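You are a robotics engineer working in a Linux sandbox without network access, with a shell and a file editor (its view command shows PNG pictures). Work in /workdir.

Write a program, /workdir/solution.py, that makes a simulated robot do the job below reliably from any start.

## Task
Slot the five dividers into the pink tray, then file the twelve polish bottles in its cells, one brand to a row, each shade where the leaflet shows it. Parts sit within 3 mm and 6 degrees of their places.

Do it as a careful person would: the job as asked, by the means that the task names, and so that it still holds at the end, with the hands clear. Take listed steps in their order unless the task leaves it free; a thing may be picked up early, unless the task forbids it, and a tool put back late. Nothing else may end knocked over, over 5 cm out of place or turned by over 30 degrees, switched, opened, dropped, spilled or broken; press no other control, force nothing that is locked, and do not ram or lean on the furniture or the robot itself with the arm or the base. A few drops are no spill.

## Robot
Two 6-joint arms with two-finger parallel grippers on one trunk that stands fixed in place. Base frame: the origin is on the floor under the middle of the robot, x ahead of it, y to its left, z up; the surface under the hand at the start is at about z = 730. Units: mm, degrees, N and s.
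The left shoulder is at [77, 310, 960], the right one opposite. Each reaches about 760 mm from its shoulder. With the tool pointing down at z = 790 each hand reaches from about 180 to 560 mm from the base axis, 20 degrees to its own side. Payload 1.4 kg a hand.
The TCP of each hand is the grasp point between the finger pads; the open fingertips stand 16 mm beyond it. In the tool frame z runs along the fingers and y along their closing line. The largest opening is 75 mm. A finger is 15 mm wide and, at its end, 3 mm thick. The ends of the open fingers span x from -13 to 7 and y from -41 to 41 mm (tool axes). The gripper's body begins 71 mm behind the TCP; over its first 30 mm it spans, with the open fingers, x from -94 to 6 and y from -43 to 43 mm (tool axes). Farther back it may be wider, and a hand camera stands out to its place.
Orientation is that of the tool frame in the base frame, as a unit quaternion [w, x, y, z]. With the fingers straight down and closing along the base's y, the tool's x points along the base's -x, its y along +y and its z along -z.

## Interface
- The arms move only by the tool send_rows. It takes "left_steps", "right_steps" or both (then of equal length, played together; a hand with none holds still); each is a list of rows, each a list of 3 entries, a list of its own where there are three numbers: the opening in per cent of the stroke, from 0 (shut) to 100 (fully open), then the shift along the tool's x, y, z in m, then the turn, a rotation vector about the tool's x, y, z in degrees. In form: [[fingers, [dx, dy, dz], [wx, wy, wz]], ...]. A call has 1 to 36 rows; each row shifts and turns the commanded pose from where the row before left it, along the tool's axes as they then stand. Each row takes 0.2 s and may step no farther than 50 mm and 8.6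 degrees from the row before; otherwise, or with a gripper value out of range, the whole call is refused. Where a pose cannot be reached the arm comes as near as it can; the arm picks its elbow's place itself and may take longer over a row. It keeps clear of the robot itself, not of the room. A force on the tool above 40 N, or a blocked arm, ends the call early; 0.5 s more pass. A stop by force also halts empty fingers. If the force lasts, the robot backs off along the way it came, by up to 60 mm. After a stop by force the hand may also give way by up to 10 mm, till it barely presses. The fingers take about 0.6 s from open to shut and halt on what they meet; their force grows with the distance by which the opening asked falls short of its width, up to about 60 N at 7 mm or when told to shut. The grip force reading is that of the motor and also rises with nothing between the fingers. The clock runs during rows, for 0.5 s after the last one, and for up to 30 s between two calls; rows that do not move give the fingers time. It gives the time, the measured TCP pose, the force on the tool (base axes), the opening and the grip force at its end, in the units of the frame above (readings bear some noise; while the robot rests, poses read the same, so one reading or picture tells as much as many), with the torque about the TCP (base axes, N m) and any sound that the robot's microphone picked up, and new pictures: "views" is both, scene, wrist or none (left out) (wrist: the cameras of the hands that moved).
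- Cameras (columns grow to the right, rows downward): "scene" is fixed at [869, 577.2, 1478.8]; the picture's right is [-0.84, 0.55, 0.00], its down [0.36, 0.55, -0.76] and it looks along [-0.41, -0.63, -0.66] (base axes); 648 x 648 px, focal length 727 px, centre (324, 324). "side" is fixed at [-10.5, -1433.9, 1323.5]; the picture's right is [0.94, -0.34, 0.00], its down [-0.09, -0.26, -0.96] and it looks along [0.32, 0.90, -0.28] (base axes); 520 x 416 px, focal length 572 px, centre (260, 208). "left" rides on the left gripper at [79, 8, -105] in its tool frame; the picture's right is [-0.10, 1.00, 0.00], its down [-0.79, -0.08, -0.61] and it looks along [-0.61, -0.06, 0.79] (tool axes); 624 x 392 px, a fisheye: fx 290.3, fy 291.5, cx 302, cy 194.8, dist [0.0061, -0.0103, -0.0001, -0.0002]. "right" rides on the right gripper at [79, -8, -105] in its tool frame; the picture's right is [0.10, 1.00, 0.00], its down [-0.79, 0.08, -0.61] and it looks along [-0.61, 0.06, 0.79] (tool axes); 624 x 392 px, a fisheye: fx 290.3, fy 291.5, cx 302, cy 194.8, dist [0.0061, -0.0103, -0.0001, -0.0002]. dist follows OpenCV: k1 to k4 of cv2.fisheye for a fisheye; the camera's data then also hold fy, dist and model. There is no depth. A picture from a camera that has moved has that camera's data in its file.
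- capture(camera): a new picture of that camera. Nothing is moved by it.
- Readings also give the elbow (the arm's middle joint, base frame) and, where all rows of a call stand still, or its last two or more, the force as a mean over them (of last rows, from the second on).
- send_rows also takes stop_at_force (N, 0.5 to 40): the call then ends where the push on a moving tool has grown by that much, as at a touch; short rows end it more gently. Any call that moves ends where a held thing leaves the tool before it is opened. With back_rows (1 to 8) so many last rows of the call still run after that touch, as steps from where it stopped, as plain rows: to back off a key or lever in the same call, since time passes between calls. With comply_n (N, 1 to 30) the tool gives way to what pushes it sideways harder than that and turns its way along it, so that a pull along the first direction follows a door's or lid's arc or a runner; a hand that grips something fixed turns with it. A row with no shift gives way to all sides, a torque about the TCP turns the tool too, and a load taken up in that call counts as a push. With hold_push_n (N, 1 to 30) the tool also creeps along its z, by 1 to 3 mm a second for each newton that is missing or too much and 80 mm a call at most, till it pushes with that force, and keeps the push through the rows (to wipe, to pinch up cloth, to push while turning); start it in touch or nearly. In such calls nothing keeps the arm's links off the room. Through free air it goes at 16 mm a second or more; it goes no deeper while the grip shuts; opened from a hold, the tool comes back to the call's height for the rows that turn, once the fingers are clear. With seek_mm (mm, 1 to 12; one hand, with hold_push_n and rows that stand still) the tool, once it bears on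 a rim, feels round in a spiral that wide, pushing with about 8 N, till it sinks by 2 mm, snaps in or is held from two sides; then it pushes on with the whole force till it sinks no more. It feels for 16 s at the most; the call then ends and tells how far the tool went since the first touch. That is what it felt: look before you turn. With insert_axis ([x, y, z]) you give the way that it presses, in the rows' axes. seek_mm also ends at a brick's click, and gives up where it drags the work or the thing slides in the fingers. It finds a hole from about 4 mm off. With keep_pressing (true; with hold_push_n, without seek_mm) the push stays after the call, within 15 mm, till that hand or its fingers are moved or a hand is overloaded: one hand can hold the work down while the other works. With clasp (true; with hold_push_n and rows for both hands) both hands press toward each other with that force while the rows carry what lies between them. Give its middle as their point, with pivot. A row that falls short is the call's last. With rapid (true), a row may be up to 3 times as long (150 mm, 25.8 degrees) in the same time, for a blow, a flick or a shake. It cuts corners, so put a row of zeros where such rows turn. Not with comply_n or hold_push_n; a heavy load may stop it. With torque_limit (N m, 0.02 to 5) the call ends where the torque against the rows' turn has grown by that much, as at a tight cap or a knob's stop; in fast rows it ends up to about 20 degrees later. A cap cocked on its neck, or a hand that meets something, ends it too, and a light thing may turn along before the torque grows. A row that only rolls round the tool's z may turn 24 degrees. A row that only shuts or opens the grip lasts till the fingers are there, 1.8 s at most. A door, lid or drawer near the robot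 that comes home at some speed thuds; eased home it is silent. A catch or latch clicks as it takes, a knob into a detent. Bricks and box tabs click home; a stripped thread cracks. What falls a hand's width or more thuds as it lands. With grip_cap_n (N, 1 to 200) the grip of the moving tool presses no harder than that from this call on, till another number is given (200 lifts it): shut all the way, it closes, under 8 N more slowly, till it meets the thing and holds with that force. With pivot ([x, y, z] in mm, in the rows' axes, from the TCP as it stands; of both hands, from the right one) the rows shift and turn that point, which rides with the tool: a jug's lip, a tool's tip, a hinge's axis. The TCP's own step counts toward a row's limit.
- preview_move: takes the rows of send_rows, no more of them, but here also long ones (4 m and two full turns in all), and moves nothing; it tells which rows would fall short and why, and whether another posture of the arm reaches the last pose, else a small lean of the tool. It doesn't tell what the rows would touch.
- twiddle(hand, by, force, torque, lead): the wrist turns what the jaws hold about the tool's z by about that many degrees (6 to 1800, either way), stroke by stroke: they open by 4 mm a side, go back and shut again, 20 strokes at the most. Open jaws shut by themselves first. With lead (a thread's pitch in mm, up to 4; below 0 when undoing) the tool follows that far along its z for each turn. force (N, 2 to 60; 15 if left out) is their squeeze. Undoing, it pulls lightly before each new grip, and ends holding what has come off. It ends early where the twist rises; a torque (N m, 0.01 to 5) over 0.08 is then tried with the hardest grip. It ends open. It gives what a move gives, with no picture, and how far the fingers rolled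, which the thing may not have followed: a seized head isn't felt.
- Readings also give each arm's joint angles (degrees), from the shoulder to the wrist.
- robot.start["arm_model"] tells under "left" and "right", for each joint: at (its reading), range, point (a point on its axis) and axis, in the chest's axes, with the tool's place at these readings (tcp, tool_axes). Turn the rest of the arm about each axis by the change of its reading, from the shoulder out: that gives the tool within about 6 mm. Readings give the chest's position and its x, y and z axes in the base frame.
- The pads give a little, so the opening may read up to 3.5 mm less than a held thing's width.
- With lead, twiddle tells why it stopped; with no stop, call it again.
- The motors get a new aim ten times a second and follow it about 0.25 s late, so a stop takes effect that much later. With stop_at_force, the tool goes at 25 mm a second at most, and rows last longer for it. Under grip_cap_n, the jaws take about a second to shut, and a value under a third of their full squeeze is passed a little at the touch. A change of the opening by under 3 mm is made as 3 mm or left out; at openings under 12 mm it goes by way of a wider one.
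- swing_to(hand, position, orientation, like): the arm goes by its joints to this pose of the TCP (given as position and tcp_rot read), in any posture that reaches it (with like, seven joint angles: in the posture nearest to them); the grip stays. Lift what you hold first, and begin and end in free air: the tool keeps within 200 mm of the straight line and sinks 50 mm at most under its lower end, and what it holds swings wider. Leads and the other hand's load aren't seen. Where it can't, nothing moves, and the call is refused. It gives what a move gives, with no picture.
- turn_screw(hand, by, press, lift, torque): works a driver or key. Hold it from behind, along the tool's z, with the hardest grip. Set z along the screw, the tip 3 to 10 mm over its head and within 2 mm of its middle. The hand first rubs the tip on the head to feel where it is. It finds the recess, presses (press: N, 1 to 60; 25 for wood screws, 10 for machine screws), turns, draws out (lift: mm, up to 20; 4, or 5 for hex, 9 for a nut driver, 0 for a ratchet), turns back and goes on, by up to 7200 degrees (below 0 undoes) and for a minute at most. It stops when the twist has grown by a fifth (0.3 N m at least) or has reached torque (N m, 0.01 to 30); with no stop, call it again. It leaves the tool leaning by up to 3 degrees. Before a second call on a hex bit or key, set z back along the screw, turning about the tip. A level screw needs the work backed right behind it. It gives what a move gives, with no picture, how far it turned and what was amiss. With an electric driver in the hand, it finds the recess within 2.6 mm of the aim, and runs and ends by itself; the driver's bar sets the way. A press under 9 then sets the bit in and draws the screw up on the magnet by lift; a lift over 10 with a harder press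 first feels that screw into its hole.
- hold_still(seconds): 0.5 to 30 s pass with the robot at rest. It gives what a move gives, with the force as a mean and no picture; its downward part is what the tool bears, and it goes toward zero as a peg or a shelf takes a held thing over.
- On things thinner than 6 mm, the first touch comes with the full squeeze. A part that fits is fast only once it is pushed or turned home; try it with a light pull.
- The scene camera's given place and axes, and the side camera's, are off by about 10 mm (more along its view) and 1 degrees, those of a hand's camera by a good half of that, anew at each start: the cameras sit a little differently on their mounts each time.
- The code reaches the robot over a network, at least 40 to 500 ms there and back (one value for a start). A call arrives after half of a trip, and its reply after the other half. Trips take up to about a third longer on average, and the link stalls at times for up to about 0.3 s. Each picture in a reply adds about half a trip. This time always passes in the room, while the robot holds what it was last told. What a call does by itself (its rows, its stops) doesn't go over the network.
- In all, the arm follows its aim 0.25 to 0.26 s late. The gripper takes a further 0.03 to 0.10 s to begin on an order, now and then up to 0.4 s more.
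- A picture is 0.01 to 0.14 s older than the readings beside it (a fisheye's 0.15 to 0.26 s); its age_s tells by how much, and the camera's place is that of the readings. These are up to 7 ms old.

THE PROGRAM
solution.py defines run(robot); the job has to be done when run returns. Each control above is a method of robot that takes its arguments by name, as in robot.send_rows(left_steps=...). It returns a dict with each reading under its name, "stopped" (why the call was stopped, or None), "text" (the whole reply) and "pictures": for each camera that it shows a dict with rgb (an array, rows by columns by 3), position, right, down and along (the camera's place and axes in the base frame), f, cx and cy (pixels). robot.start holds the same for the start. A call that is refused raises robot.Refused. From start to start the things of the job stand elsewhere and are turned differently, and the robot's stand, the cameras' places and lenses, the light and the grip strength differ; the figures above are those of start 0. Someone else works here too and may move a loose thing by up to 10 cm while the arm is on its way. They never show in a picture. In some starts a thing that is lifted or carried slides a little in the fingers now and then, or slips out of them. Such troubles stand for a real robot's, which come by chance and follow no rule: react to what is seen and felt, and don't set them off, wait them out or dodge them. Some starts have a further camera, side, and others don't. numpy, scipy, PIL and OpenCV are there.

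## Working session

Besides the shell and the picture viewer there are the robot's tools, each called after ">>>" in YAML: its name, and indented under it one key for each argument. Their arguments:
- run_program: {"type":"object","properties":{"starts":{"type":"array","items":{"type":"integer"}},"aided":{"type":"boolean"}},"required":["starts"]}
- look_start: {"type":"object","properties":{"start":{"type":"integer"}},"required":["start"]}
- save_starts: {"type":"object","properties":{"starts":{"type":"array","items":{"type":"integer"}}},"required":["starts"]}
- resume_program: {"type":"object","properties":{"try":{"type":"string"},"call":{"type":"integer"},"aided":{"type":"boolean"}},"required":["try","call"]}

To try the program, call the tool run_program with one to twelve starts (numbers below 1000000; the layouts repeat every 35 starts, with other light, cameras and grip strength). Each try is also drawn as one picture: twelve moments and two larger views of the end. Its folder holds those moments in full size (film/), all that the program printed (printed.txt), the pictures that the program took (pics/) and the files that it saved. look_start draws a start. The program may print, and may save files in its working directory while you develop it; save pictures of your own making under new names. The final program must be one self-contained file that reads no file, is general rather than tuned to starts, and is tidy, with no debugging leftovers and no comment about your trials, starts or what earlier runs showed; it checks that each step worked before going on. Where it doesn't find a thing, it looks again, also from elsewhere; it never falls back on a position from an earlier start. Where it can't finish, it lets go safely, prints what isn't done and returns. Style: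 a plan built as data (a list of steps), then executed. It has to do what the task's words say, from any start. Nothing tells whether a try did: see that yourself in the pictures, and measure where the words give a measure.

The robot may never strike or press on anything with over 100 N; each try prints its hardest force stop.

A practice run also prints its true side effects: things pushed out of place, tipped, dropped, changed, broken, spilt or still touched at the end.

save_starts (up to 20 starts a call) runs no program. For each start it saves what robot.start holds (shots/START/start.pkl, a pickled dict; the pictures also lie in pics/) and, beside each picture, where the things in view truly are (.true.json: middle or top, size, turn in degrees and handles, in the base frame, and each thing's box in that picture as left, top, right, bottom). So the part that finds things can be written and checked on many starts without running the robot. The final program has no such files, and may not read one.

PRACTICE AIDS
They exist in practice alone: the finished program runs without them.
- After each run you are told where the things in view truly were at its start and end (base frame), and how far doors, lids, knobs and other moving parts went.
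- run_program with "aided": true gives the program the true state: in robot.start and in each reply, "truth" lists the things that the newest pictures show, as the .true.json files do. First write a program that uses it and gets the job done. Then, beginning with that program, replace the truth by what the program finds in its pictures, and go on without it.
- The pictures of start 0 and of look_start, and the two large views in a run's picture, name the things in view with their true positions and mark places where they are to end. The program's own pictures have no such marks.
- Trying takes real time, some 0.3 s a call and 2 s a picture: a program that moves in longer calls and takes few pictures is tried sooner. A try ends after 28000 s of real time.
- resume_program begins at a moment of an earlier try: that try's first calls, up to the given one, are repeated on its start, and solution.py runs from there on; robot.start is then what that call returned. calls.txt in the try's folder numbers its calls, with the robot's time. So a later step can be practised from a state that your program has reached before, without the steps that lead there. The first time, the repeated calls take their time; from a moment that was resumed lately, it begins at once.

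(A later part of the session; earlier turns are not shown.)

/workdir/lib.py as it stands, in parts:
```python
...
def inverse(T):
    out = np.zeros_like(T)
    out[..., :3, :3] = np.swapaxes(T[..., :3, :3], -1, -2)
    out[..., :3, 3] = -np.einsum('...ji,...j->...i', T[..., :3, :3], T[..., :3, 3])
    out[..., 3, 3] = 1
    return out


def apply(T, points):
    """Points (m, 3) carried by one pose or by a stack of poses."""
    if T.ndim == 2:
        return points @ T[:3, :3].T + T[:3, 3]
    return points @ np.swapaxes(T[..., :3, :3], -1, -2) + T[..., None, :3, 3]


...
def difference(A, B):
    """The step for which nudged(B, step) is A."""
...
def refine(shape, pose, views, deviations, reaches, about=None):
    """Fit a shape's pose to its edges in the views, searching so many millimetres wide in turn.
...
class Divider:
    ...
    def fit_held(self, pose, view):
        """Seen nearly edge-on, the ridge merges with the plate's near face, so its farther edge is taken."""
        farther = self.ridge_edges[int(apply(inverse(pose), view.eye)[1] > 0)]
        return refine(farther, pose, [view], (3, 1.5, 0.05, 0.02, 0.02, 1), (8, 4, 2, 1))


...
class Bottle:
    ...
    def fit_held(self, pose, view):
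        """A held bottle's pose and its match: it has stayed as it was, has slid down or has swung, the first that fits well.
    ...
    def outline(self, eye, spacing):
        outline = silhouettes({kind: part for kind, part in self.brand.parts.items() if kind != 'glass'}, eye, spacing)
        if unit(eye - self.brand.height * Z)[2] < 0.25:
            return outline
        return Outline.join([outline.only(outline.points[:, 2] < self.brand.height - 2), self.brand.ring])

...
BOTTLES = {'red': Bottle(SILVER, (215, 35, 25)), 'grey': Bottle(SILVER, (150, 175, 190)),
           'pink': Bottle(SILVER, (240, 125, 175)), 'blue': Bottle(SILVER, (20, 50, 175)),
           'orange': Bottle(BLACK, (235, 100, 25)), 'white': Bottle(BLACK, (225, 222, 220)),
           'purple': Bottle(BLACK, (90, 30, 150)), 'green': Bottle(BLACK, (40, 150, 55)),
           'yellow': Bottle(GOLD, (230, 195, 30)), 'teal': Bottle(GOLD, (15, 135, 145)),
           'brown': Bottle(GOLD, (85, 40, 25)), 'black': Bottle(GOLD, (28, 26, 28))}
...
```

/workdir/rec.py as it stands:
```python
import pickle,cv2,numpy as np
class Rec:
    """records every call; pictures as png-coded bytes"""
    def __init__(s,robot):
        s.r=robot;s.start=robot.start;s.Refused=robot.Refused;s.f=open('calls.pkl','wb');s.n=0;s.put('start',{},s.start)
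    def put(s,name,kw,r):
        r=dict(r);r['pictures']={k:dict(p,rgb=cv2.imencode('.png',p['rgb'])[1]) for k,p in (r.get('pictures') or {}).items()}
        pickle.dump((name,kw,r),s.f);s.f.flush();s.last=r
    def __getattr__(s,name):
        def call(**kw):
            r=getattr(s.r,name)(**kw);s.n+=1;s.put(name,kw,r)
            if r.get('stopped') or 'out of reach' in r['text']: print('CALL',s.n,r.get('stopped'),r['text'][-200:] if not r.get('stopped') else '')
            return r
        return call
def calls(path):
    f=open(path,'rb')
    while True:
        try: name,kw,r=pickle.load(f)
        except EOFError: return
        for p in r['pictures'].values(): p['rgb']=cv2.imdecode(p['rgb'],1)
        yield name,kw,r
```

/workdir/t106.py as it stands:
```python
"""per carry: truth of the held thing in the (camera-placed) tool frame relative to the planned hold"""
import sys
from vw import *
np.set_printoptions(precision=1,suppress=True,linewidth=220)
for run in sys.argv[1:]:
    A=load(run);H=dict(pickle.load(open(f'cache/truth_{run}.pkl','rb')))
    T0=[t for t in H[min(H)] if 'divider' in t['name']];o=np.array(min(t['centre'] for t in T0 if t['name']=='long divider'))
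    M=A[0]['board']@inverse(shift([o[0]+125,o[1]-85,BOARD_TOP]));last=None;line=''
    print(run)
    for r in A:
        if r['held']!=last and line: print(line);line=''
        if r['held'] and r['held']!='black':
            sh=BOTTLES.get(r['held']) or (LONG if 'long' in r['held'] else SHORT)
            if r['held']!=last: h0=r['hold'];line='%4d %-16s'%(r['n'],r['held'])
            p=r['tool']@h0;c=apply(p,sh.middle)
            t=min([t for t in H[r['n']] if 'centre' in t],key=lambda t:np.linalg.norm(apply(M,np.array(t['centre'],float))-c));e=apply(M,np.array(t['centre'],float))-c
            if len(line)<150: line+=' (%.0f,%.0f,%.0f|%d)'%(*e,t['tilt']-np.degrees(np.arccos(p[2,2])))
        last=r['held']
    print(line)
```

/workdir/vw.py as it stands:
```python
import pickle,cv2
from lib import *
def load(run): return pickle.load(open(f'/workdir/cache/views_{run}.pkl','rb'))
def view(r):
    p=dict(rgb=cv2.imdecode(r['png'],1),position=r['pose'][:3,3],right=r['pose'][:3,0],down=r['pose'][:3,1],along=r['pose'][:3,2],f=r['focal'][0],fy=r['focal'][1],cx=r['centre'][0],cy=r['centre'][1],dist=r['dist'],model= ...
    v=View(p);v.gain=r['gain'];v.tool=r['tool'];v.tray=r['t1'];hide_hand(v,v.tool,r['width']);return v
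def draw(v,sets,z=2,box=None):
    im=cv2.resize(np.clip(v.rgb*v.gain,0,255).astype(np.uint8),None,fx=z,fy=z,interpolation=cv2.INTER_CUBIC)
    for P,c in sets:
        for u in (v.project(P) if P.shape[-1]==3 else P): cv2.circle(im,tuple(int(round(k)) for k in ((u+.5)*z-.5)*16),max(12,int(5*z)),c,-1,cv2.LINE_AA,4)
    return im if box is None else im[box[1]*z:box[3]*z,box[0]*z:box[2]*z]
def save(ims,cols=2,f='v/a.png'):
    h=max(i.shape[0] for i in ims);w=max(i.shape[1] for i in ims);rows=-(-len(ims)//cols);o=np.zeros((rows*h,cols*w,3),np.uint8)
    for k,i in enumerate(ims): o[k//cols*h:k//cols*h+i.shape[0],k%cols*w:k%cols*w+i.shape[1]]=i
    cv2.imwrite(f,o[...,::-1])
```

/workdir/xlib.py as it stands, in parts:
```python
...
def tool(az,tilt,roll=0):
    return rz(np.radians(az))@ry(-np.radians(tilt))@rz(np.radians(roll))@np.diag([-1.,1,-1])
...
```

```bash
cd /workdir && export OMP_NUM_THREADS=1 OPENBLAS_NUM_THREADS=1; ls cache | grep 030; pgrep -af t73; cat t73.py; cat rp.py; ls runs/030_start355
```

```text
truth_030_start352.pkl
truth_030_start353.pkl
truth_030_start354.pkl
truth_030_start355.pkl
truth_030_start368.pkl
truth_030_start381.pkl
views_030_start381.pkl
12344 xargs -P2 -n1 python3 t73.py
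"""views of a run with pose, saved for offline work: cache/views_RUN.pkl"""
import sys,pickle,rp,numpy as np,cv2
run=sys.argv[1];L=rp.own(run);R=[];W=[]
ini=L.Worker.__init__;pbh=L.Table.place_by_hand
def init(s,r): ini(s,r);W.append(s)
def place(tb,view,arm,q):
    w=W[0];t0=tb.tray;tool=arm.pose_at(q);doubt=arm.errors.doubt(q);v=pbh(tb,view,arm,q)
    f=sys._getframe(1);by=[]
    while f and len(by)<6: by.append(f.f_code.co_name);f=f.f_back
    R.append(dict(n=arm.robot.n,arm=arm.name,q=q,guess=tool,doubt=doubt,mount=arm.mount,width=arm.width,png=cv2.imencode('.png',v.rgb)[1],focal=v.focal,centre=v.centre,dist=v.dist,gain=v.gain,pose=v.pose,tool=v.tool,t0=t0,t1=tb.tray,board=tb.board,by=by,
        held=w.held and w.held.name,hold=w.hold,things={t.name:t.pose for t in w.scene.things} if w.scene else {},truth=getattr(arm.robot,'last',{}).get('truth')))
    return v
L.Worker.__init__=init;L.Table.place_by_hand=place;L.tripped=lambda *a:None;L.print=lambda *a:None
rp.replay(run,9999,L,True)
pickle.dump(R,open(f'cache/views_{run}.pkl','wb'));print(run,len(R))
"""replay a recorded run through the current lib; returns the worker at call n"""
import os;os.environ.setdefault('OMP_NUM_THREADS','1');os.environ.setdefault('OPENBLAS_NUM_THREADS','1')
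import sys,numpy as np
from rec import calls
class End(BaseException): pass
class Fake:
    class Refused(Exception): pass
    def __init__(s,path,stop):
        s.it=calls(path);s.start=next(s.it)[2];s.n=0;s.stop=stop;s.last=s.start
    def __getattr__(s,name):
        def call(**kw):
            if s.n>=s.stop: raise End(name,kw)
            try: nm,k,r=next(s.it)
            except StopIteration: raise End(name,kw)
            if nm!=name: print('DIVERGED at',s.n+1,nm,name);raise End(name,kw)
            s.n+=1;s.last=r;s.kw=k
            return r
        return call
def replay(run,stop,L=None,quiet=False):
    if L is None: import lib as L
    f=Fake(f'/workdir/runs/{run}/calls.pkl',stop);keep=[]
    init=L.Worker.__init__
    def grab(s,r): init(s,r);keep.append(s)
    L.Worker.__init__=grab;L.debug=lambda r:r;L.finish=lambda w:None
    L.log=(lambda *a:None) if quiet else (lambda *a:print(f.n,*a))
    frames=[]
    try: L.run(f)
    except End:
        tb=sys.exc_info()[2]
        while tb: frames.append(tb.tb_frame);tb=tb.tb_next
    L.Worker.__init__=init
    w=keep[0];w.frames={fr.f_code.co_name:dict(fr.f_locals) for fr in frames}
    return w
def own(run):
    """the library as that run had it"""
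    import importlib.util as u
    s=u.spec_from_file_location('own',f'/workdir/runs/{run}/solution.py');m=u.module_from_spec(s);sys.modules['own']=m;s.loader.exec_module(m);return m
calls.pkl
calls.txt
end.pkl
film
film.png
log.txt
pics
printed.txt
solution.py
```

```bash
cd /workdir && export OMP_NUM_THREADS=1 OPENBLAS_NUM_THREADS=1; python3 - <<'E'
import pickle
H=dict(pickle.load(open('cache/truth_030_start355.pkl','rb')))
ks=sorted(H)
def show(k,i):
    B=[t for t in H[k] if 'divider' not in t['name'] and 'centre' in t]
    print(k,len(B),[(t['name'],t['centre'],t.get('tilt'),t.get('yaw',t.get('turn'))) for t in B][i])
print(H[ks[0]][0])
for k in ks:
    if 135<k<200: show(k,1)
for k in ks:
    if 486<k<500: show(k,2)
E
./lg 030_start355 135 153; ./lg 030_start355 175 425 | grep -v ' look '
```

```text
{'name': 'long divider', 'centre': [320.0, 20.0, 749.0], 'size': [160.0, 2.0, 26.0], 'yaw': -90.0, 'tilt': 0, 'foot_top_z': [736.0, 762.0]}
136 11 ('polish bottle', [666.0, 58.0, 745.0], 91, -134.0)
137 11 ('polish bottle', [666.0, 58.0, 745.0], 91, -134.0)
138 11 ('polish bottle', [666.0, 58.0, 745.0], 91, -134.0)
139 11 ('polish bottle', [666.0, 58.0, 745.0], 91, -134.0)
140 11 ('polish bottle', [666.0, 58.0, 745.0], 91, -134.0)
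141 11 ('polish bottle', [666.0, 58.0, 745.0], 91, -134.0)
142 11 ('polish bottle', [666.0, 58.0, 745.0], 91, -134.0)
143 11 ('polish bottle', [666.0, 58.0, 745.0], 91, -134.0)
144 11 ('polish bottle', [666.0, 58.0, 745.0], 91, -134.0)
145 11 ('polish bottle', [666.0, 58.0, 745.0], 91, -134.0)
146 11 ('polish bottle', [666.0, 58.0, 745.0], 91, -134.0)
147 11 ('polish bottle', [666.0, 58.0, 745.0], 91, -134.0)
148 11 ('polish bottle', [666.0, 58.0, 745.0], 91, -134.0)
149 11 ('polish bottle', [666.0, 58.0, 745.0], 91, -135.0)
150 11 ('polish bottle', [665.0, 59.0, 777.0], 91, -135.0)
151 11 ('polish bottle', [317.0, -253.0, 802.0], 90, -179.0)
152 11 ('polish bottle', [317.0, -253.0, 802.0], 90, -179.0)
153 11 ('polish bottle', [317.0, -258.0, 751.0], 91, -179.0)
154 11 ('polish bottle', [317.0, -258.0, 751.0], 91, -179.0)
155 11 ('polish bottle', [316.0, -258.0, 751.0], 91, -179.0)
156 11 ('polish bottle', [316.0, -258.0, 751.0], 91, -179.0)
157 11 ('polish bottle', [316.0, -258.0, 751.0], 91, -179.0)
158 11 ('polish bottle', [316.0, -258.0, 751.0], 91, -179.0)
159 11 ('polish bottle', [316.0, -258.0, 751.0], 91, -179.0)
160 11 ('polish bottle', [316.0, -258.0, 751.0], 91, -179.0)
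161 11 ('polish bottle', [316.0, -258.0, 751.0], 91, -179.0)
162 11 ('polish bottle', [316.0, -258.0, 751.0], 91, -179.0)
163 11 ('polish bottle', [316.0, -258.0, 751.0], 91, -179.0)
164 11 ('polish bottle', [316.0, -258.0, 751.0], 91, -179.0)
165 11 ('polish bottle', [316.0, -258.0, 751.0], 91, -179.0)
166 11 ('polish bottle', [316.0, -258.0, 751.0], 91, -179.0)
167 11 ('polish bottle', [316.0, -258.0, 751.0], 91, -179.0)
168 11 ('polish bottle', [316.0, -258.0, 751.0], 91, -179.0)
169 11 ('polish bottle', [316.0, -258.0, 751.0], 91, -179.0)
170 11 ('polish bottle', [316.0, -258.0, 751.0], 91, -179.0)
171 11 ('polish bottle', [316.0, -258.0, 751.0], 91, 179.0)
172 11 ('polish bottle', [317.0, -265.0, 751.0], 91, -180.0)
173 11 ('polish bottle', [317.0, -265.0, 751.0], 91, -180.0)
174 11 ('polish bottle', [317.0, -265.0, 751.0], 91, -180.0)
175 11 ('polish bottle', [317.0, -265.0, 751.0], 91, -180.0)
176 11 ('polish bottle', [317.0, -265.0, 751.0], 91, -180.0)
177 11 ('polish bottle', [317.0, -265.0, 751.0], 91, -180.0)
178 11 ('polish bottle', [317.0, -265.0, 751.0], 91, -180.0)
179 11 ('polish bottle', [317.0, -265.0, 751.0], 91, -180.0)
180 11 ('polish bottle', [317.0, -265.0, 751.0], 91, -180.0)
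181 11 ('polish bottle', [317.0, -265.0, 751.0], 91, -180.0)
182 11 ('polish bottle', [317.0, -265.0, 751.0], 91, -180.0)
183 11 ('polish bottle', [317.0, -265.0, 751.0], 91, -180.0)
184 11 ('polish bottle', [317.0, -265.0, 751.0], 91, -180.0)
185 11 ('polish bottle', [317.0, -265.0, 751.0], 91, -180.0)
186 11 ('polish bottle', [317.0, -265.0, 751.0], 91, -180.0)
187 11 ('polish bottle', [317.0, -265.0, 751.0], 91, -180.0)
188 11 ('polish bottle', [317.0, -265.0, 751.0], 91, -180.0)
189 11 ('polish bottle', [317.0, -265.0, 751.0], 91, -180.0)
190 11 ('polish bottle', [317.0, -265.0, 751.0], 91, -180.0)
191 11 ('polish bottle', [317.0, -265.0, 751.0], 91, -180.0)
192 11 ('polish bottle', [317.0, -265.0, 751.0], 91, -180.0)
193 11 ('polish bottle', [317.0, -265.0, 751.0], 91, -180.0)
194 11 ('polish bottle', [317.0, -265.0, 751.0], 91, -180.0)
195 11 ('polish bottle', [317.0, -265.0, 751.0], 91, -180.0)
196 11 ('polish bottle', [317.0, -265.0, 751.0], 91, -180.0)
197 11 ('polish bottle', [317.0, -265.0, 751.0], 91, -180.0)
198 11 ('polish bottle', [317.0, -265.0, 751.0], 91, -180.0)
199 11 ('polish bottle', [317.0, -265.0, 751.0], 91, -180.0)
487 11 ('polish bottle', [366.0, 10.0, 776.0], 0, 120.0)
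488 11 ('polish bottle', [366.0, 10.0, 776.0], 0, 120.0)
489 11 ('polish bottle', [366.0, 10.0, 776.0], 0, 120.0)
490 11 ('polish bottle', [366.0, 10.0, 776.0], 0, 120.0)
491 11 ('polish bottle', [366.0, 10.0, 776.0], 0, 120.0)
492 11 ('polish bottle', [366.0, 10.0, 776.0], 0, 120.0)
493 11 ('polish bottle', [366.0, 10.0, 776.0], 1, 120.0)
494 11 ('polish bottle', [367.0, 11.0, 812.0], 1, 120.0)
495 11 ('polish bottle', [545.0, -87.0, 835.0], 0, 90.0)
496 11 ('polish bottle', [545.0, -87.0, 835.0], 0, 90.0)
497 11 ('polish bottle', [549.0, -83.0, 805.0], 7, 90.0)
498 11 ('polish bottle', [549.0, -83.0, 805.0], 7, 90.0)
499 11 ('polish bottle', [549.0, -84.0, 830.0], 7, 90.0)
135 look left b0.54 t0.00 trim [0.3 0.5 -0.7 0 0.1 0.1] tray [61.4 -0.5 0.7]
135 recognise grey [0.6 -1.4 0 0 0 3.2] 0.35 281
135 MOVE grey left 17.3 grip [-6.4 0 21.6] [0.7 0 0.7] to [304 -211 751.5] [0 -1 0]
138 look left b0.62 t0.65 trim [0.4 -0.3 -0.6 0 0.2 0] tray [59.9 -0.3 0.3]
138 recognise grey [-2.1 -0.7 0 0 0 0] 0.24 66
140 look left b0.77 t0.03 trim [0.1 -1.8 1.5 -0.3 -0.1 0] tray [59.9 -0.3 0.3]
142 look left b0.36 t0.52 trim [1.1 -0.4 -0.7 -0.1 0.4 -0.1] tray [61.5 0 0.8]
144 look left b0.53 t0.00 trim [0.5 0.8 -1 0 0.2 0.1] tray [61.5 0 0.8]
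144 recognise grey [-0.4 -0.6 0 0 0 -0.2] 0.34 280
147 look left b0.62 t0.63 trim [0.2 0.1 -0.5 0 0.2 0] tray [59.9 -0.2 0.3]
148 take grey miss [2.2 -0.1 0.4 0.1 0.5 0] q [17.7 74.2 46.5 18.3 70.5 -21.7]
149 width 32.1/33.0
152 look left b0.70 t0.00 trim [-0.2 2 -0.3 -0.4 -0.1 0.3] tray [59.9 -0.2 0.3]
152 held [1.4 0.1 1.4 0 0 0] 0.23 50 w 32.1
152 over [4.3 0.4 -5.5 4.2 0.6 -5.5]
175 MISHAP the grey slipped out of the fingers
201 recognise red [0.6 0.8 0 0 0 0] 0.77 421
201 recognise pink [-0.5 -0.7 0 0 0 1.4] 0.69 389
201 recognise blue [0.3 0 0 0 0 0] 0.67 330
201 recognise orange [0.3 -0.4 0 0 0 0] 0.82 323
201 recognise white [0.3 0.1 0 0 0 0] 0.49 189
201 recognise purple [0.1 0 0 0 0 0] 0.85 344
201 recognise green [0.4 -0.3 0 0 0 0] 0.82 259
201 recognise yellow [-0.1 -0.4 0 0 0 0] 0.74 337
201 recognise teal [0.6 0.1 0 0 0 0] 0.78 150
201 recognise brown [0.4 0.3 0 0 0 0] 0.74 189
201 recognise black [0.4 0.2 0 0 0 0] 0.76 151
208 recognise grey [-23.5 8.4 0 0 0 36.3] 0.25 331
208 MISHAP the grey is not where it was
233 recognise red [0.1 -0.1 0 0 0 0] 0.77 415
233 recognise pink [0.2 -1.2 0 0 0 2] 0.69 406
233 recognise blue [0.2 -0.2 0 0 0 0] 0.70 270
233 recognise orange [0 0 0 0 0 0] 0.85 321
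233 recognise white [-0.1 0.1 0 0 0 0] 0.51 189
233 recognise purple [0.5 -0.2 0 0 0 0] 0.82 253
233 recognise green [-0.1 0.1 0 0 0 0] 0.81 260
233 recognise yellow [-0.3 0 0 0 0 0] 0.72 350
233 recognise teal [0.1 0 0 0 0 0] 0.77 149
233 recognise brown [0.1 0 0 0 0 0] 0.70 191
233 recognise black [-0.1 0.1 0 0 0 0] 0.77 152
240 recognise grey [0 -1.1 0 0 0 -0.6] 0.17 321
240 MISHAP the grey is not where it was
265 recognise red [0 0 0 0 0 0] 0.77 415
265 recognise pink [0 0.3 0 0 0 -0.3] 0.68 405
265 recognise blue [0 0 0 0 0 0] 0.69 270
265 recognise orange [0 0 0 0 0 0] 0.83 321
265 recognise white [-0.1 -0.1 0 0 0 0] 0.53 189
265 recognise purple [0 0 0 0 0 0] 0.84 253
265 recognise green [0 0 0 0 0 0] 0.82 261
265 recognise yellow [0.3 0 0 0 0 0] 0.68 345
265 recognise teal [0 -0.2 0 0 0 0] 0.71 150
265 recognise brown [0 -0.1 0 0 0 0] 0.70 188
265 recognise black [0.1 0 0 0 0 0] 0.73 151
273 recognise grey [31.6 -24.7 0 0 0 98.2] 0.13 269
273 MISHAP the grey is not where it was
298 recognise red [-0.1 -0.3 0 0 0 0] 0.75 422
298 recognise pink [0.1 -0.2 0 0 0 0.5] 0.69 406
298 recognise blue [0 0 0 0 0 0] 0.68 270
298 recognise orange [0 0 0 0 0 0] 0.80 319
298 recognise white [0 -0.1 0 0 0 0] 0.51 189
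298 recognise purple [0.1 0 0 0 0 0] 0.84 264
298 recognise green [0 -0.1 0 0 0 0] 0.81 263
298 recognise yellow [-0.1 0 0 0 0 0] 0.69 350
298 recognise teal [-0.1 0 0 0 0 0] 0.74 150
298 recognise brown [-0.1 0.1 0 0 0 0] 0.71 187
298 recognise black [0 0 0 0 0 0] 0.72 151
305 recognise grey [-15.5 39.2 0 0 0 131.8] 0.17 330
305 MISHAP the grey is not where it was
330 recognise red [0.2 0.3 0 0 0 0] 0.75 415
330 recognise pink [-0.1 0.1 0 0 0 -0.1] 0.68 407
330 recognise blue [0 0 0 0 0 0] 0.70 270
330 recognise orange [0 0.1 0 0 0 0] 0.83 321
330 recognise white [0.1 0.2 0 0 0 0] 0.52 189
330 recognise purple [0 0 0 0 0 0] 0.84 257
330 recognise green [0 0.1 0 0 0 0] 0.82 261
330 recognise yellow [0.1 0 0 0 0 0] 0.67 349
330 recognise teal [-0.1 0 0 0 0 0] 0.73 150
330 recognise brown [0 0 0 0 0 0] 0.67 161
330 recognise black [0 -0.1 0 0 0 0] 0.81 151
337 recognise grey [-1.4 -1.2 0 0 0 3.5] 0.18 333
337 MISHAP the grey is not where it was
362 recognise red [-0.2 -0.1 0 0 0 0] 0.75 413
362 recognise pink [-0.1 0.1 0 0 0 -0.2] 0.68 405
362 recognise blue [0 0 0 0 0 0] 0.71 270
362 recognise orange [0.1 0 0 0 0 0] 0.83 321
362 recognise white [0.1 -0.1 0 0 0 0] 0.52 189
362 recognise purple [-0.1 0 0 0 0 0] 0.86 255
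362 recognise green [0 -0.1 0 0 0 0] 0.80 262
362 recognise yellow [0 -0.1 0 0 0 0] 0.71 346
362 recognise teal [0.1 -0.1 0 0 0 0] 0.71 149
362 recognise brown [-0.1 -0.1 0 0 0 0] 0.69 191
362 recognise black [0 0.1 0 0 0 0] 0.78 152
369 recognise grey [3.8 -0.5 0 0 0 -8.7] 0.46 328
369 MOVE grey right 3.1 grip [-7.8 0 72.5] [0.9 0 -0.5] to [408 -221 736] [0 0 1]
371 recognise grey [0.3 2.1 0 0 0 0] 0.51 104
372 take grey miss [0.2 0.3 0 0 0.2 0.1] q [-10.3 23.8 135.3 27.3 57.7 -99]
373 width 17.7/18.0
376 held [0.2 -0.2 0.3 0 0.1 0] 0.40 48 w 17.7
376 over [-1.1 4.2 -0.8 -0.7 3.7 -0.8]
378 held [0 0 0 0 0 0] 0.00 0 w 17.7
378 down 1 [0.1 -0.4 0.6 0.1 -0.2 0.6] felt [-1.7 0 0.3]
381 recognise grey [0.3 0.8 -1.1 0.1 -0.4 0] 0.65 90
381 DONE is_standing grey [223.4 60.5]
389 recognise pink [-0.2 -0.5 0 0 0 1] 0.42 298
395 recognise red [0.9 -0.4 0 0 0 0] 0.55 335
395 faces red -64.0 weight 10.5 3
395 MOVE red right 0.6 grip [-0.6 -1.6 72.7] [0.1 0.3 -0.9] to [304 49 736] [0 0 1]
398 recognise red [-0.5 0.3 0 0 0 0] 0.62 107
399 take red miss [-0.1 0.6 -0.5 -0.2 0 0] q [5 40.6 89.4 30.5 87.9 1.2]
400 width 17.5/18.0
403 held [0.3 -0.2 -0.1 0.1 0.2 0] 0.63 84 w 17.5
403 over [1.3 0.1 0 1.2 0 0]
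405 held [0 0 0 0 0 0] 0.00 0 w 17.5
405 down 1 [-1.4 -0.3 0.2 -1.3 -0.3 0.2] felt [-0.9 -1.2 -0.2]
408 recognise red [-0.3 -1.1 -0.7 -0.1 -0.2 0] 0.68 107
408 MOVE pink right 15.0 grip [-9.9 0 58.1] [0.7 0 0.7] to [304 -291 751.5] [0 1 0]
410 recognise pink [-0.8 -0.6 0 0 0 0] 0.34 81
411 take pink miss [0.6 0.3 -0.2 0 0.4 0] q [7.3 66.5 61.7 8.9 81.9 -4.5]
412 width 17.5/18.0
415 held [1.8 0.2 0.2 0 -0.1 0] 0.52 55 w 17.5
415 over [1.5 1.6 -0.4 1.5 1.5 -0.4]
417 held [0 0 0 0 0 0] 0.00 0 w 17.5
417 down 1 [-0.2 1.9 -0.3 -0.2 1.8 -0.3] felt [-0.8 1.4 -0.1]
420 recognise pink [0.3 4.5 -0.7 -1.1 -0.3 0] 0.28 79
```

```bash
cd /workdir && export OMP_NUM_THREADS=1 OPENBLAS_NUM_THREADS=1; for i in $(seq 55); do pgrep -f t73.py >/dev/null || break; sleep 10; done; cat /tmp/t73.log; cat t110.py t111.py t114.py
```

```text
030_start381 198
030_start355 194
030_start354 184
"""held short dividers relative to the tray: believed against truth (from the long dividers)"""
import sys
from vw import *
np.set_printoptions(precision=1,suppress=True,linewidth=220)
for run in sys.argv[1:]:
    A=load(run);H=dict(pickle.load(open(f'cache/truth_{run}.pkl','rb')));out={}
    for r in A:
        if r['held'] and 'short' in r['held']:
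            p=r['tool']@r['hold'];b=apply(inverse(r['t1']),apply(p,SHORT.middle))
            L=[t for t in H[r['n']] if t['name']=='long divider'];S=max([t for t in H[r['n']] if t['name']=='short divider'],key=lambda t:t['centre'][2])
            if len(L)<2: continue
            c=np.mean([t['centre'] for t in L],0);yaw=bearing(r['t1'][:3,0])-bearing(r['board'][:3,0])
            e=(np.array(S['centre'])-c)@turn(2,yaw)[:3,:3]+17*Z
            out.setdefault(r['held'],[]).append(e-b)
            if len(sys.argv)==2: print(r['n'],r['held'],'believed',b,'true',e,'diff',e-b,'lean %.1f'%np.degrees(p[2,1]),S['tilt'])
    print(run,*[np.mean(v,0) for v in out.values()])
"""held divider fit, old against new, from the nominal hold"""
import sys,lib_old
from vw import *
np.set_printoptions(precision=2,suppress=True,linewidth=220)
for run in sys.argv[1:]:
    A=load(run);last=None;out={}
    for r in A:
        if r['held'] and 'divider' in r['held']:
            if r['held']!=last: h0=r['hold']
            v=view(r);p=v.tool@h0;row=[]
            for L in (lib_old,sys.modules['lib']):
                q,m=(L.LONG if 'long' in r['held'] else L.SHORT).fit_held(p,v);d=difference(inverse(p)@q,np.eye(4));sg=np.sign(h0[1,1]);row+=[d[0],d[1]*sg,d[5],m.found/max(m.expected,1)]
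            out.setdefault((r['arm'],r['held']),[]).append(row)
        last=r['held']
    print(run)
    for k,v in out.items(): v=np.array(v);print('  ',k[0][0],k[1][0]+k[1][-1],len(v),'old',v.mean(0)[:4],v.std(0)[:3],' new',v.mean(0)[4:],v.std(0)[4:7])
"""recovery of a held bottle's slide from one picture"""
import sys
from vw import *
np.set_printoptions(precision=1,suppress=True,linewidth=220)
cases=[(0,0),(3,0),(6,0),(6,3),(10,0),(3,8),(3,-8),(0,20)];E={c:[] for c in cases}
for run in sys.argv[1:]:
    A=[r for r in load(run) if r['held'] in BOTTLES and (r['tool']@r['hold'])[2,3]>780];last=None
    for r in A:
        if r['held']==last: continue
        last=r['held'];v=view(r);sh=BOTTLES[last];p0,m0=refine(sh,v.tool@r["hold"],[v],(0.7,0.5,0.5,0.2,0.3,0.2),(3,2,1.5,1),v.tool)
        for s,a in cases:
            p,m=sh.fit_held(raised(v.tool@turn(1,a)@inverse(v.tool)@p0,s),v)
            e=p[:3,3]-p0[:3,3];E[s,a].append([np.linalg.norm(e[:2]),abs(e[2]),np.linalg.norm(difference(p,p0)[3:]),m.share,m0.share])
for c,e in E.items():
    e=np.array(e);print(c,'n',len(e),'bad xy>2:',(e[:,0]>2).sum(),'z>2.5:',(e[:,1]>2.5).sum(),'rot>3:',(e[:,2]>3).sum(),'median',np.median(e,0),'share of bad',np.round(e[e[:,1]>2.5,3],2)[:8]*100,np.round(e[e[:,1]>2.5,4],2)[:8]*100)
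```

```bash
cd /workdir && export OMP_NUM_THREADS=1 OPENBLAS_NUM_THREADS=1; cat > t120.py <<'E'
"""a held bottle: the planned hold and the fitted one; t120 RUN calls"""
import sys
from vw import *
np.set_printoptions(precision=1,suppress=True,linewidth=220)
A=load(sys.argv[1]);ims=[]
for r in A:
    if str(r['n']) in sys.argv[2:]:
        v=view(r);sh=BOTTLES[r['held']];p=v.tool@r['hold'];q,m=sh.fit_held(p,v)
        f,mf=refine(sh,p,[v],(0.6, 0.5, 0.6, 0.2, 0.3, 0.2), (3, 2, 1.5, 1),v.tool)
        print(r['n'],difference(inverse(v.tool)@q,inverse(v.tool)@p),m.share,m.expected,'firm',mf.share,mf.expected)
        o=lambda p:apply(p,sh.outline(apply(inverse(p),v.eye),2).points)
        ims+=[draw(v,[],3,(200,130,420,390)),draw(v,[(o(p),(0,255,0))],3,(200,130,420,390)),draw(v,[(o(q),(0,255,255))],3,(200,130,420,390))]
save(ims,3)
E
python3 t120.py 030_start355 496
```

```text
496 [ 5.4 -0.2 -6.7  0.   5.5 -0. ] 0.7634408602150538 83 firm 0.48484848484848486 89
```

View /workdir/v/a.png

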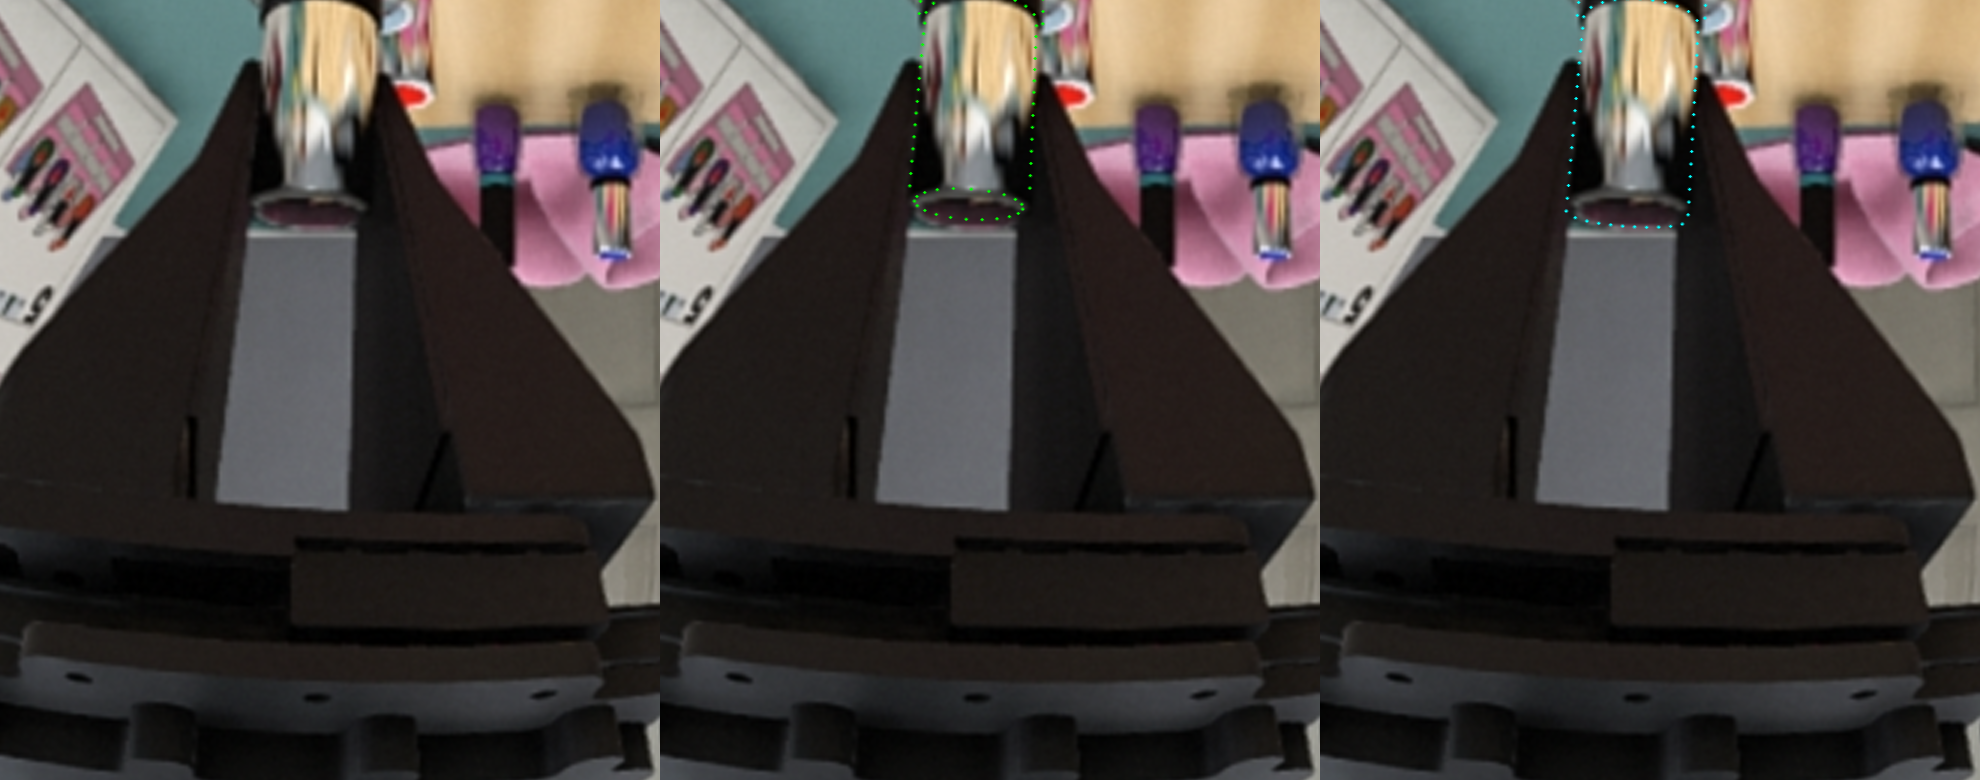

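```bash
cd /workdir && export OMP_NUM_THREADS=1 OPENBLAS_NUM_THREADS=1; python3 t106.py 030_start381 030_start354; for r in 030_start381 030_start354; do echo $r; grep -n MISHAP runs/$r/log.txt; done; grep -h ' held ' runs/030_*/log.txt | awk '{gsub(/[\[\]]/," ");if ($5*$5>2 || $7*$7>2) print}'
```

```text
030_start381
  44 long divider 1   (-1,-3,-1|0) (-1,-1,-2|0) (-1,-2,-1|0) (-1,-2,-1|0) (-1,-1,-1|0)
  65 long divider 2   (-2,0,1|0) (-3,0,2|0) (-2,0,1|0)
  82 short divider 1  (-2,1,2|0) (-1,1,1|0)
  96 short divider 2  (-0,2,-1|0) (1,4,-2|0)
 111 short divider 3  (-1,2,1|0) (-1,2,1|0)
 142 blue             (-3,4,3|0) (-2,5,1|0) (-3,5,2|0)
 164 blue             (-1,1,-0|0) (-2,1,0|0)
 183 pink             (-2,1,-2|0) (1,2,-2|0)
 212 grey             (-2,3,1|0) (-1,4,1|0) (-0,6,-0|0)
 235 red              (-1,2,-0|0) (-2,-2,-1|0) (-1,0,-1|0) (-1,-1,3|1) (-2,-1,2|0)
 273 red              (1,3,1|0) (0,4,1|0) (1,5,1|0) (1,5,1|0)
 292 green            (2,2,-1|0) (2,1,-2|0)
 305 purple           (1,2,-0|0) (2,2,-0|0)
 318 white            (0,1,0|0) (1,3,-0|0) (1,3,0|0) (1,3,-0|0) (2,2,-0|0)
 340 orange           (1,3,0|0) (1,3,1|0)
 382 brown            (0,3,1|0) (1,3,2|0) (1,3,1|0)
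 405 teal             (0,2,1|0) (-0,2,1|0)
 431 yellow           (6,-0,-3|0) (6,0,-3|0) (5,-1,-3|0) (6,-1,-3|0) (6,-1,-3|0)
 458 yellow           (2,0,-0|0) (1,-1,-0|0)
 483 pink             (-0,0,0|0) (-1,3,2|0) (0,1,-0|0) (-2,2,2|0) (-3,0,1|0) (-6,-2,2|0)
 512 pink             (-1,1,-0|0) (-2,2,-1|0) (-1,1,-0|0)
 534 pink             (1,1,-0|0) (1,2,-0|0) (-0,1,-0|0)
 556 orange           (-0,1,-0|0) (-2,-0,1|0)

030_start354
  34 long divider 1   (-2,-1,-3|0) (-1,-0,-3|-2) (-1,0,-4|-2) (-1,0,-3|-2) (-2,0,-3|-1) (-1,0,-3|-2) (-1,1,-4|-2) (-1,-0,-3|-2) (-1,-0,-3|-2) (-1,1,-3|-2)
 120 long divider 2   (-1,0,1|0) (-1,0,1|0)
 134 short divider 1  (1,-0,1|0) (0,-2,2|0)
 148 short divider 2  (-1,-2,1|0) (-1,-2,1|0)
 162 short divider 3  (-2,-2,0|0) (-1,-2,0|0)
 195 green            (1,1,-1|0) (1,4,-1|1)
 215 green            (0,3,-0|0) (2,-7,-1|-1) (2,-2,1|0)
 238 yellow           (-2,-6,-3|0) (-2,-5,-5|1) (-2,-5,-4|0)
 260 yellow           (1,-1,0|0) (1,-2,1|0)
 281 red              (-2,-2,1|0) (-1,-3,1|0) (-0,-3,1|0)
 304 grey             (-2,-3,1|0) (-2,-2,1|0)
 323 pink             (-1,-0,2|0) (-1,0,2|0)
 343 blue             (-0,-0,1|0) (0,0,0|0) (1,1,0|0)
 359 orange           (-0,-1,2|0) (0,1,1|0)
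 372 white            (1,-2,1|0) (0,-1,2|0) (0,-1,2|0)
 388 purple           (1,-2,-1|0) (3,0,-1|0) (3,-0,-1|0)
 404 green            (-2,-1,2|0) (-1,-2,2|0)
 423 yellow           (1,-2,1|0) (1,-1,1|0)
 443 teal             (-0,-0,1|0) (-0,1,1|0)
 470 brown            (2,1,-1|0) (1,1,-0|0)

030_start381
430:437 MISHAP the yellow would not go in
485:486 MISHAP the pink would not go in
492:491 MISHAP the pink would not go in
030_start354
72:80 MISHAP the long divider 1 would not go in
222 held   5.4  0.1  4.7  0.  14.9  0.   0.59 53 w 16.8
238 held   8.2 -0.1  8.6  0.  14.4 -0.   0.60 33 w 16.2
496 held  -0.4 -0.2 -2.7  0.   5.5 -0.   0.76 83 w 17.3
483 held   0.1  0.1 -0.9  0.   4.   0.   0.56 75 w 17.2
```

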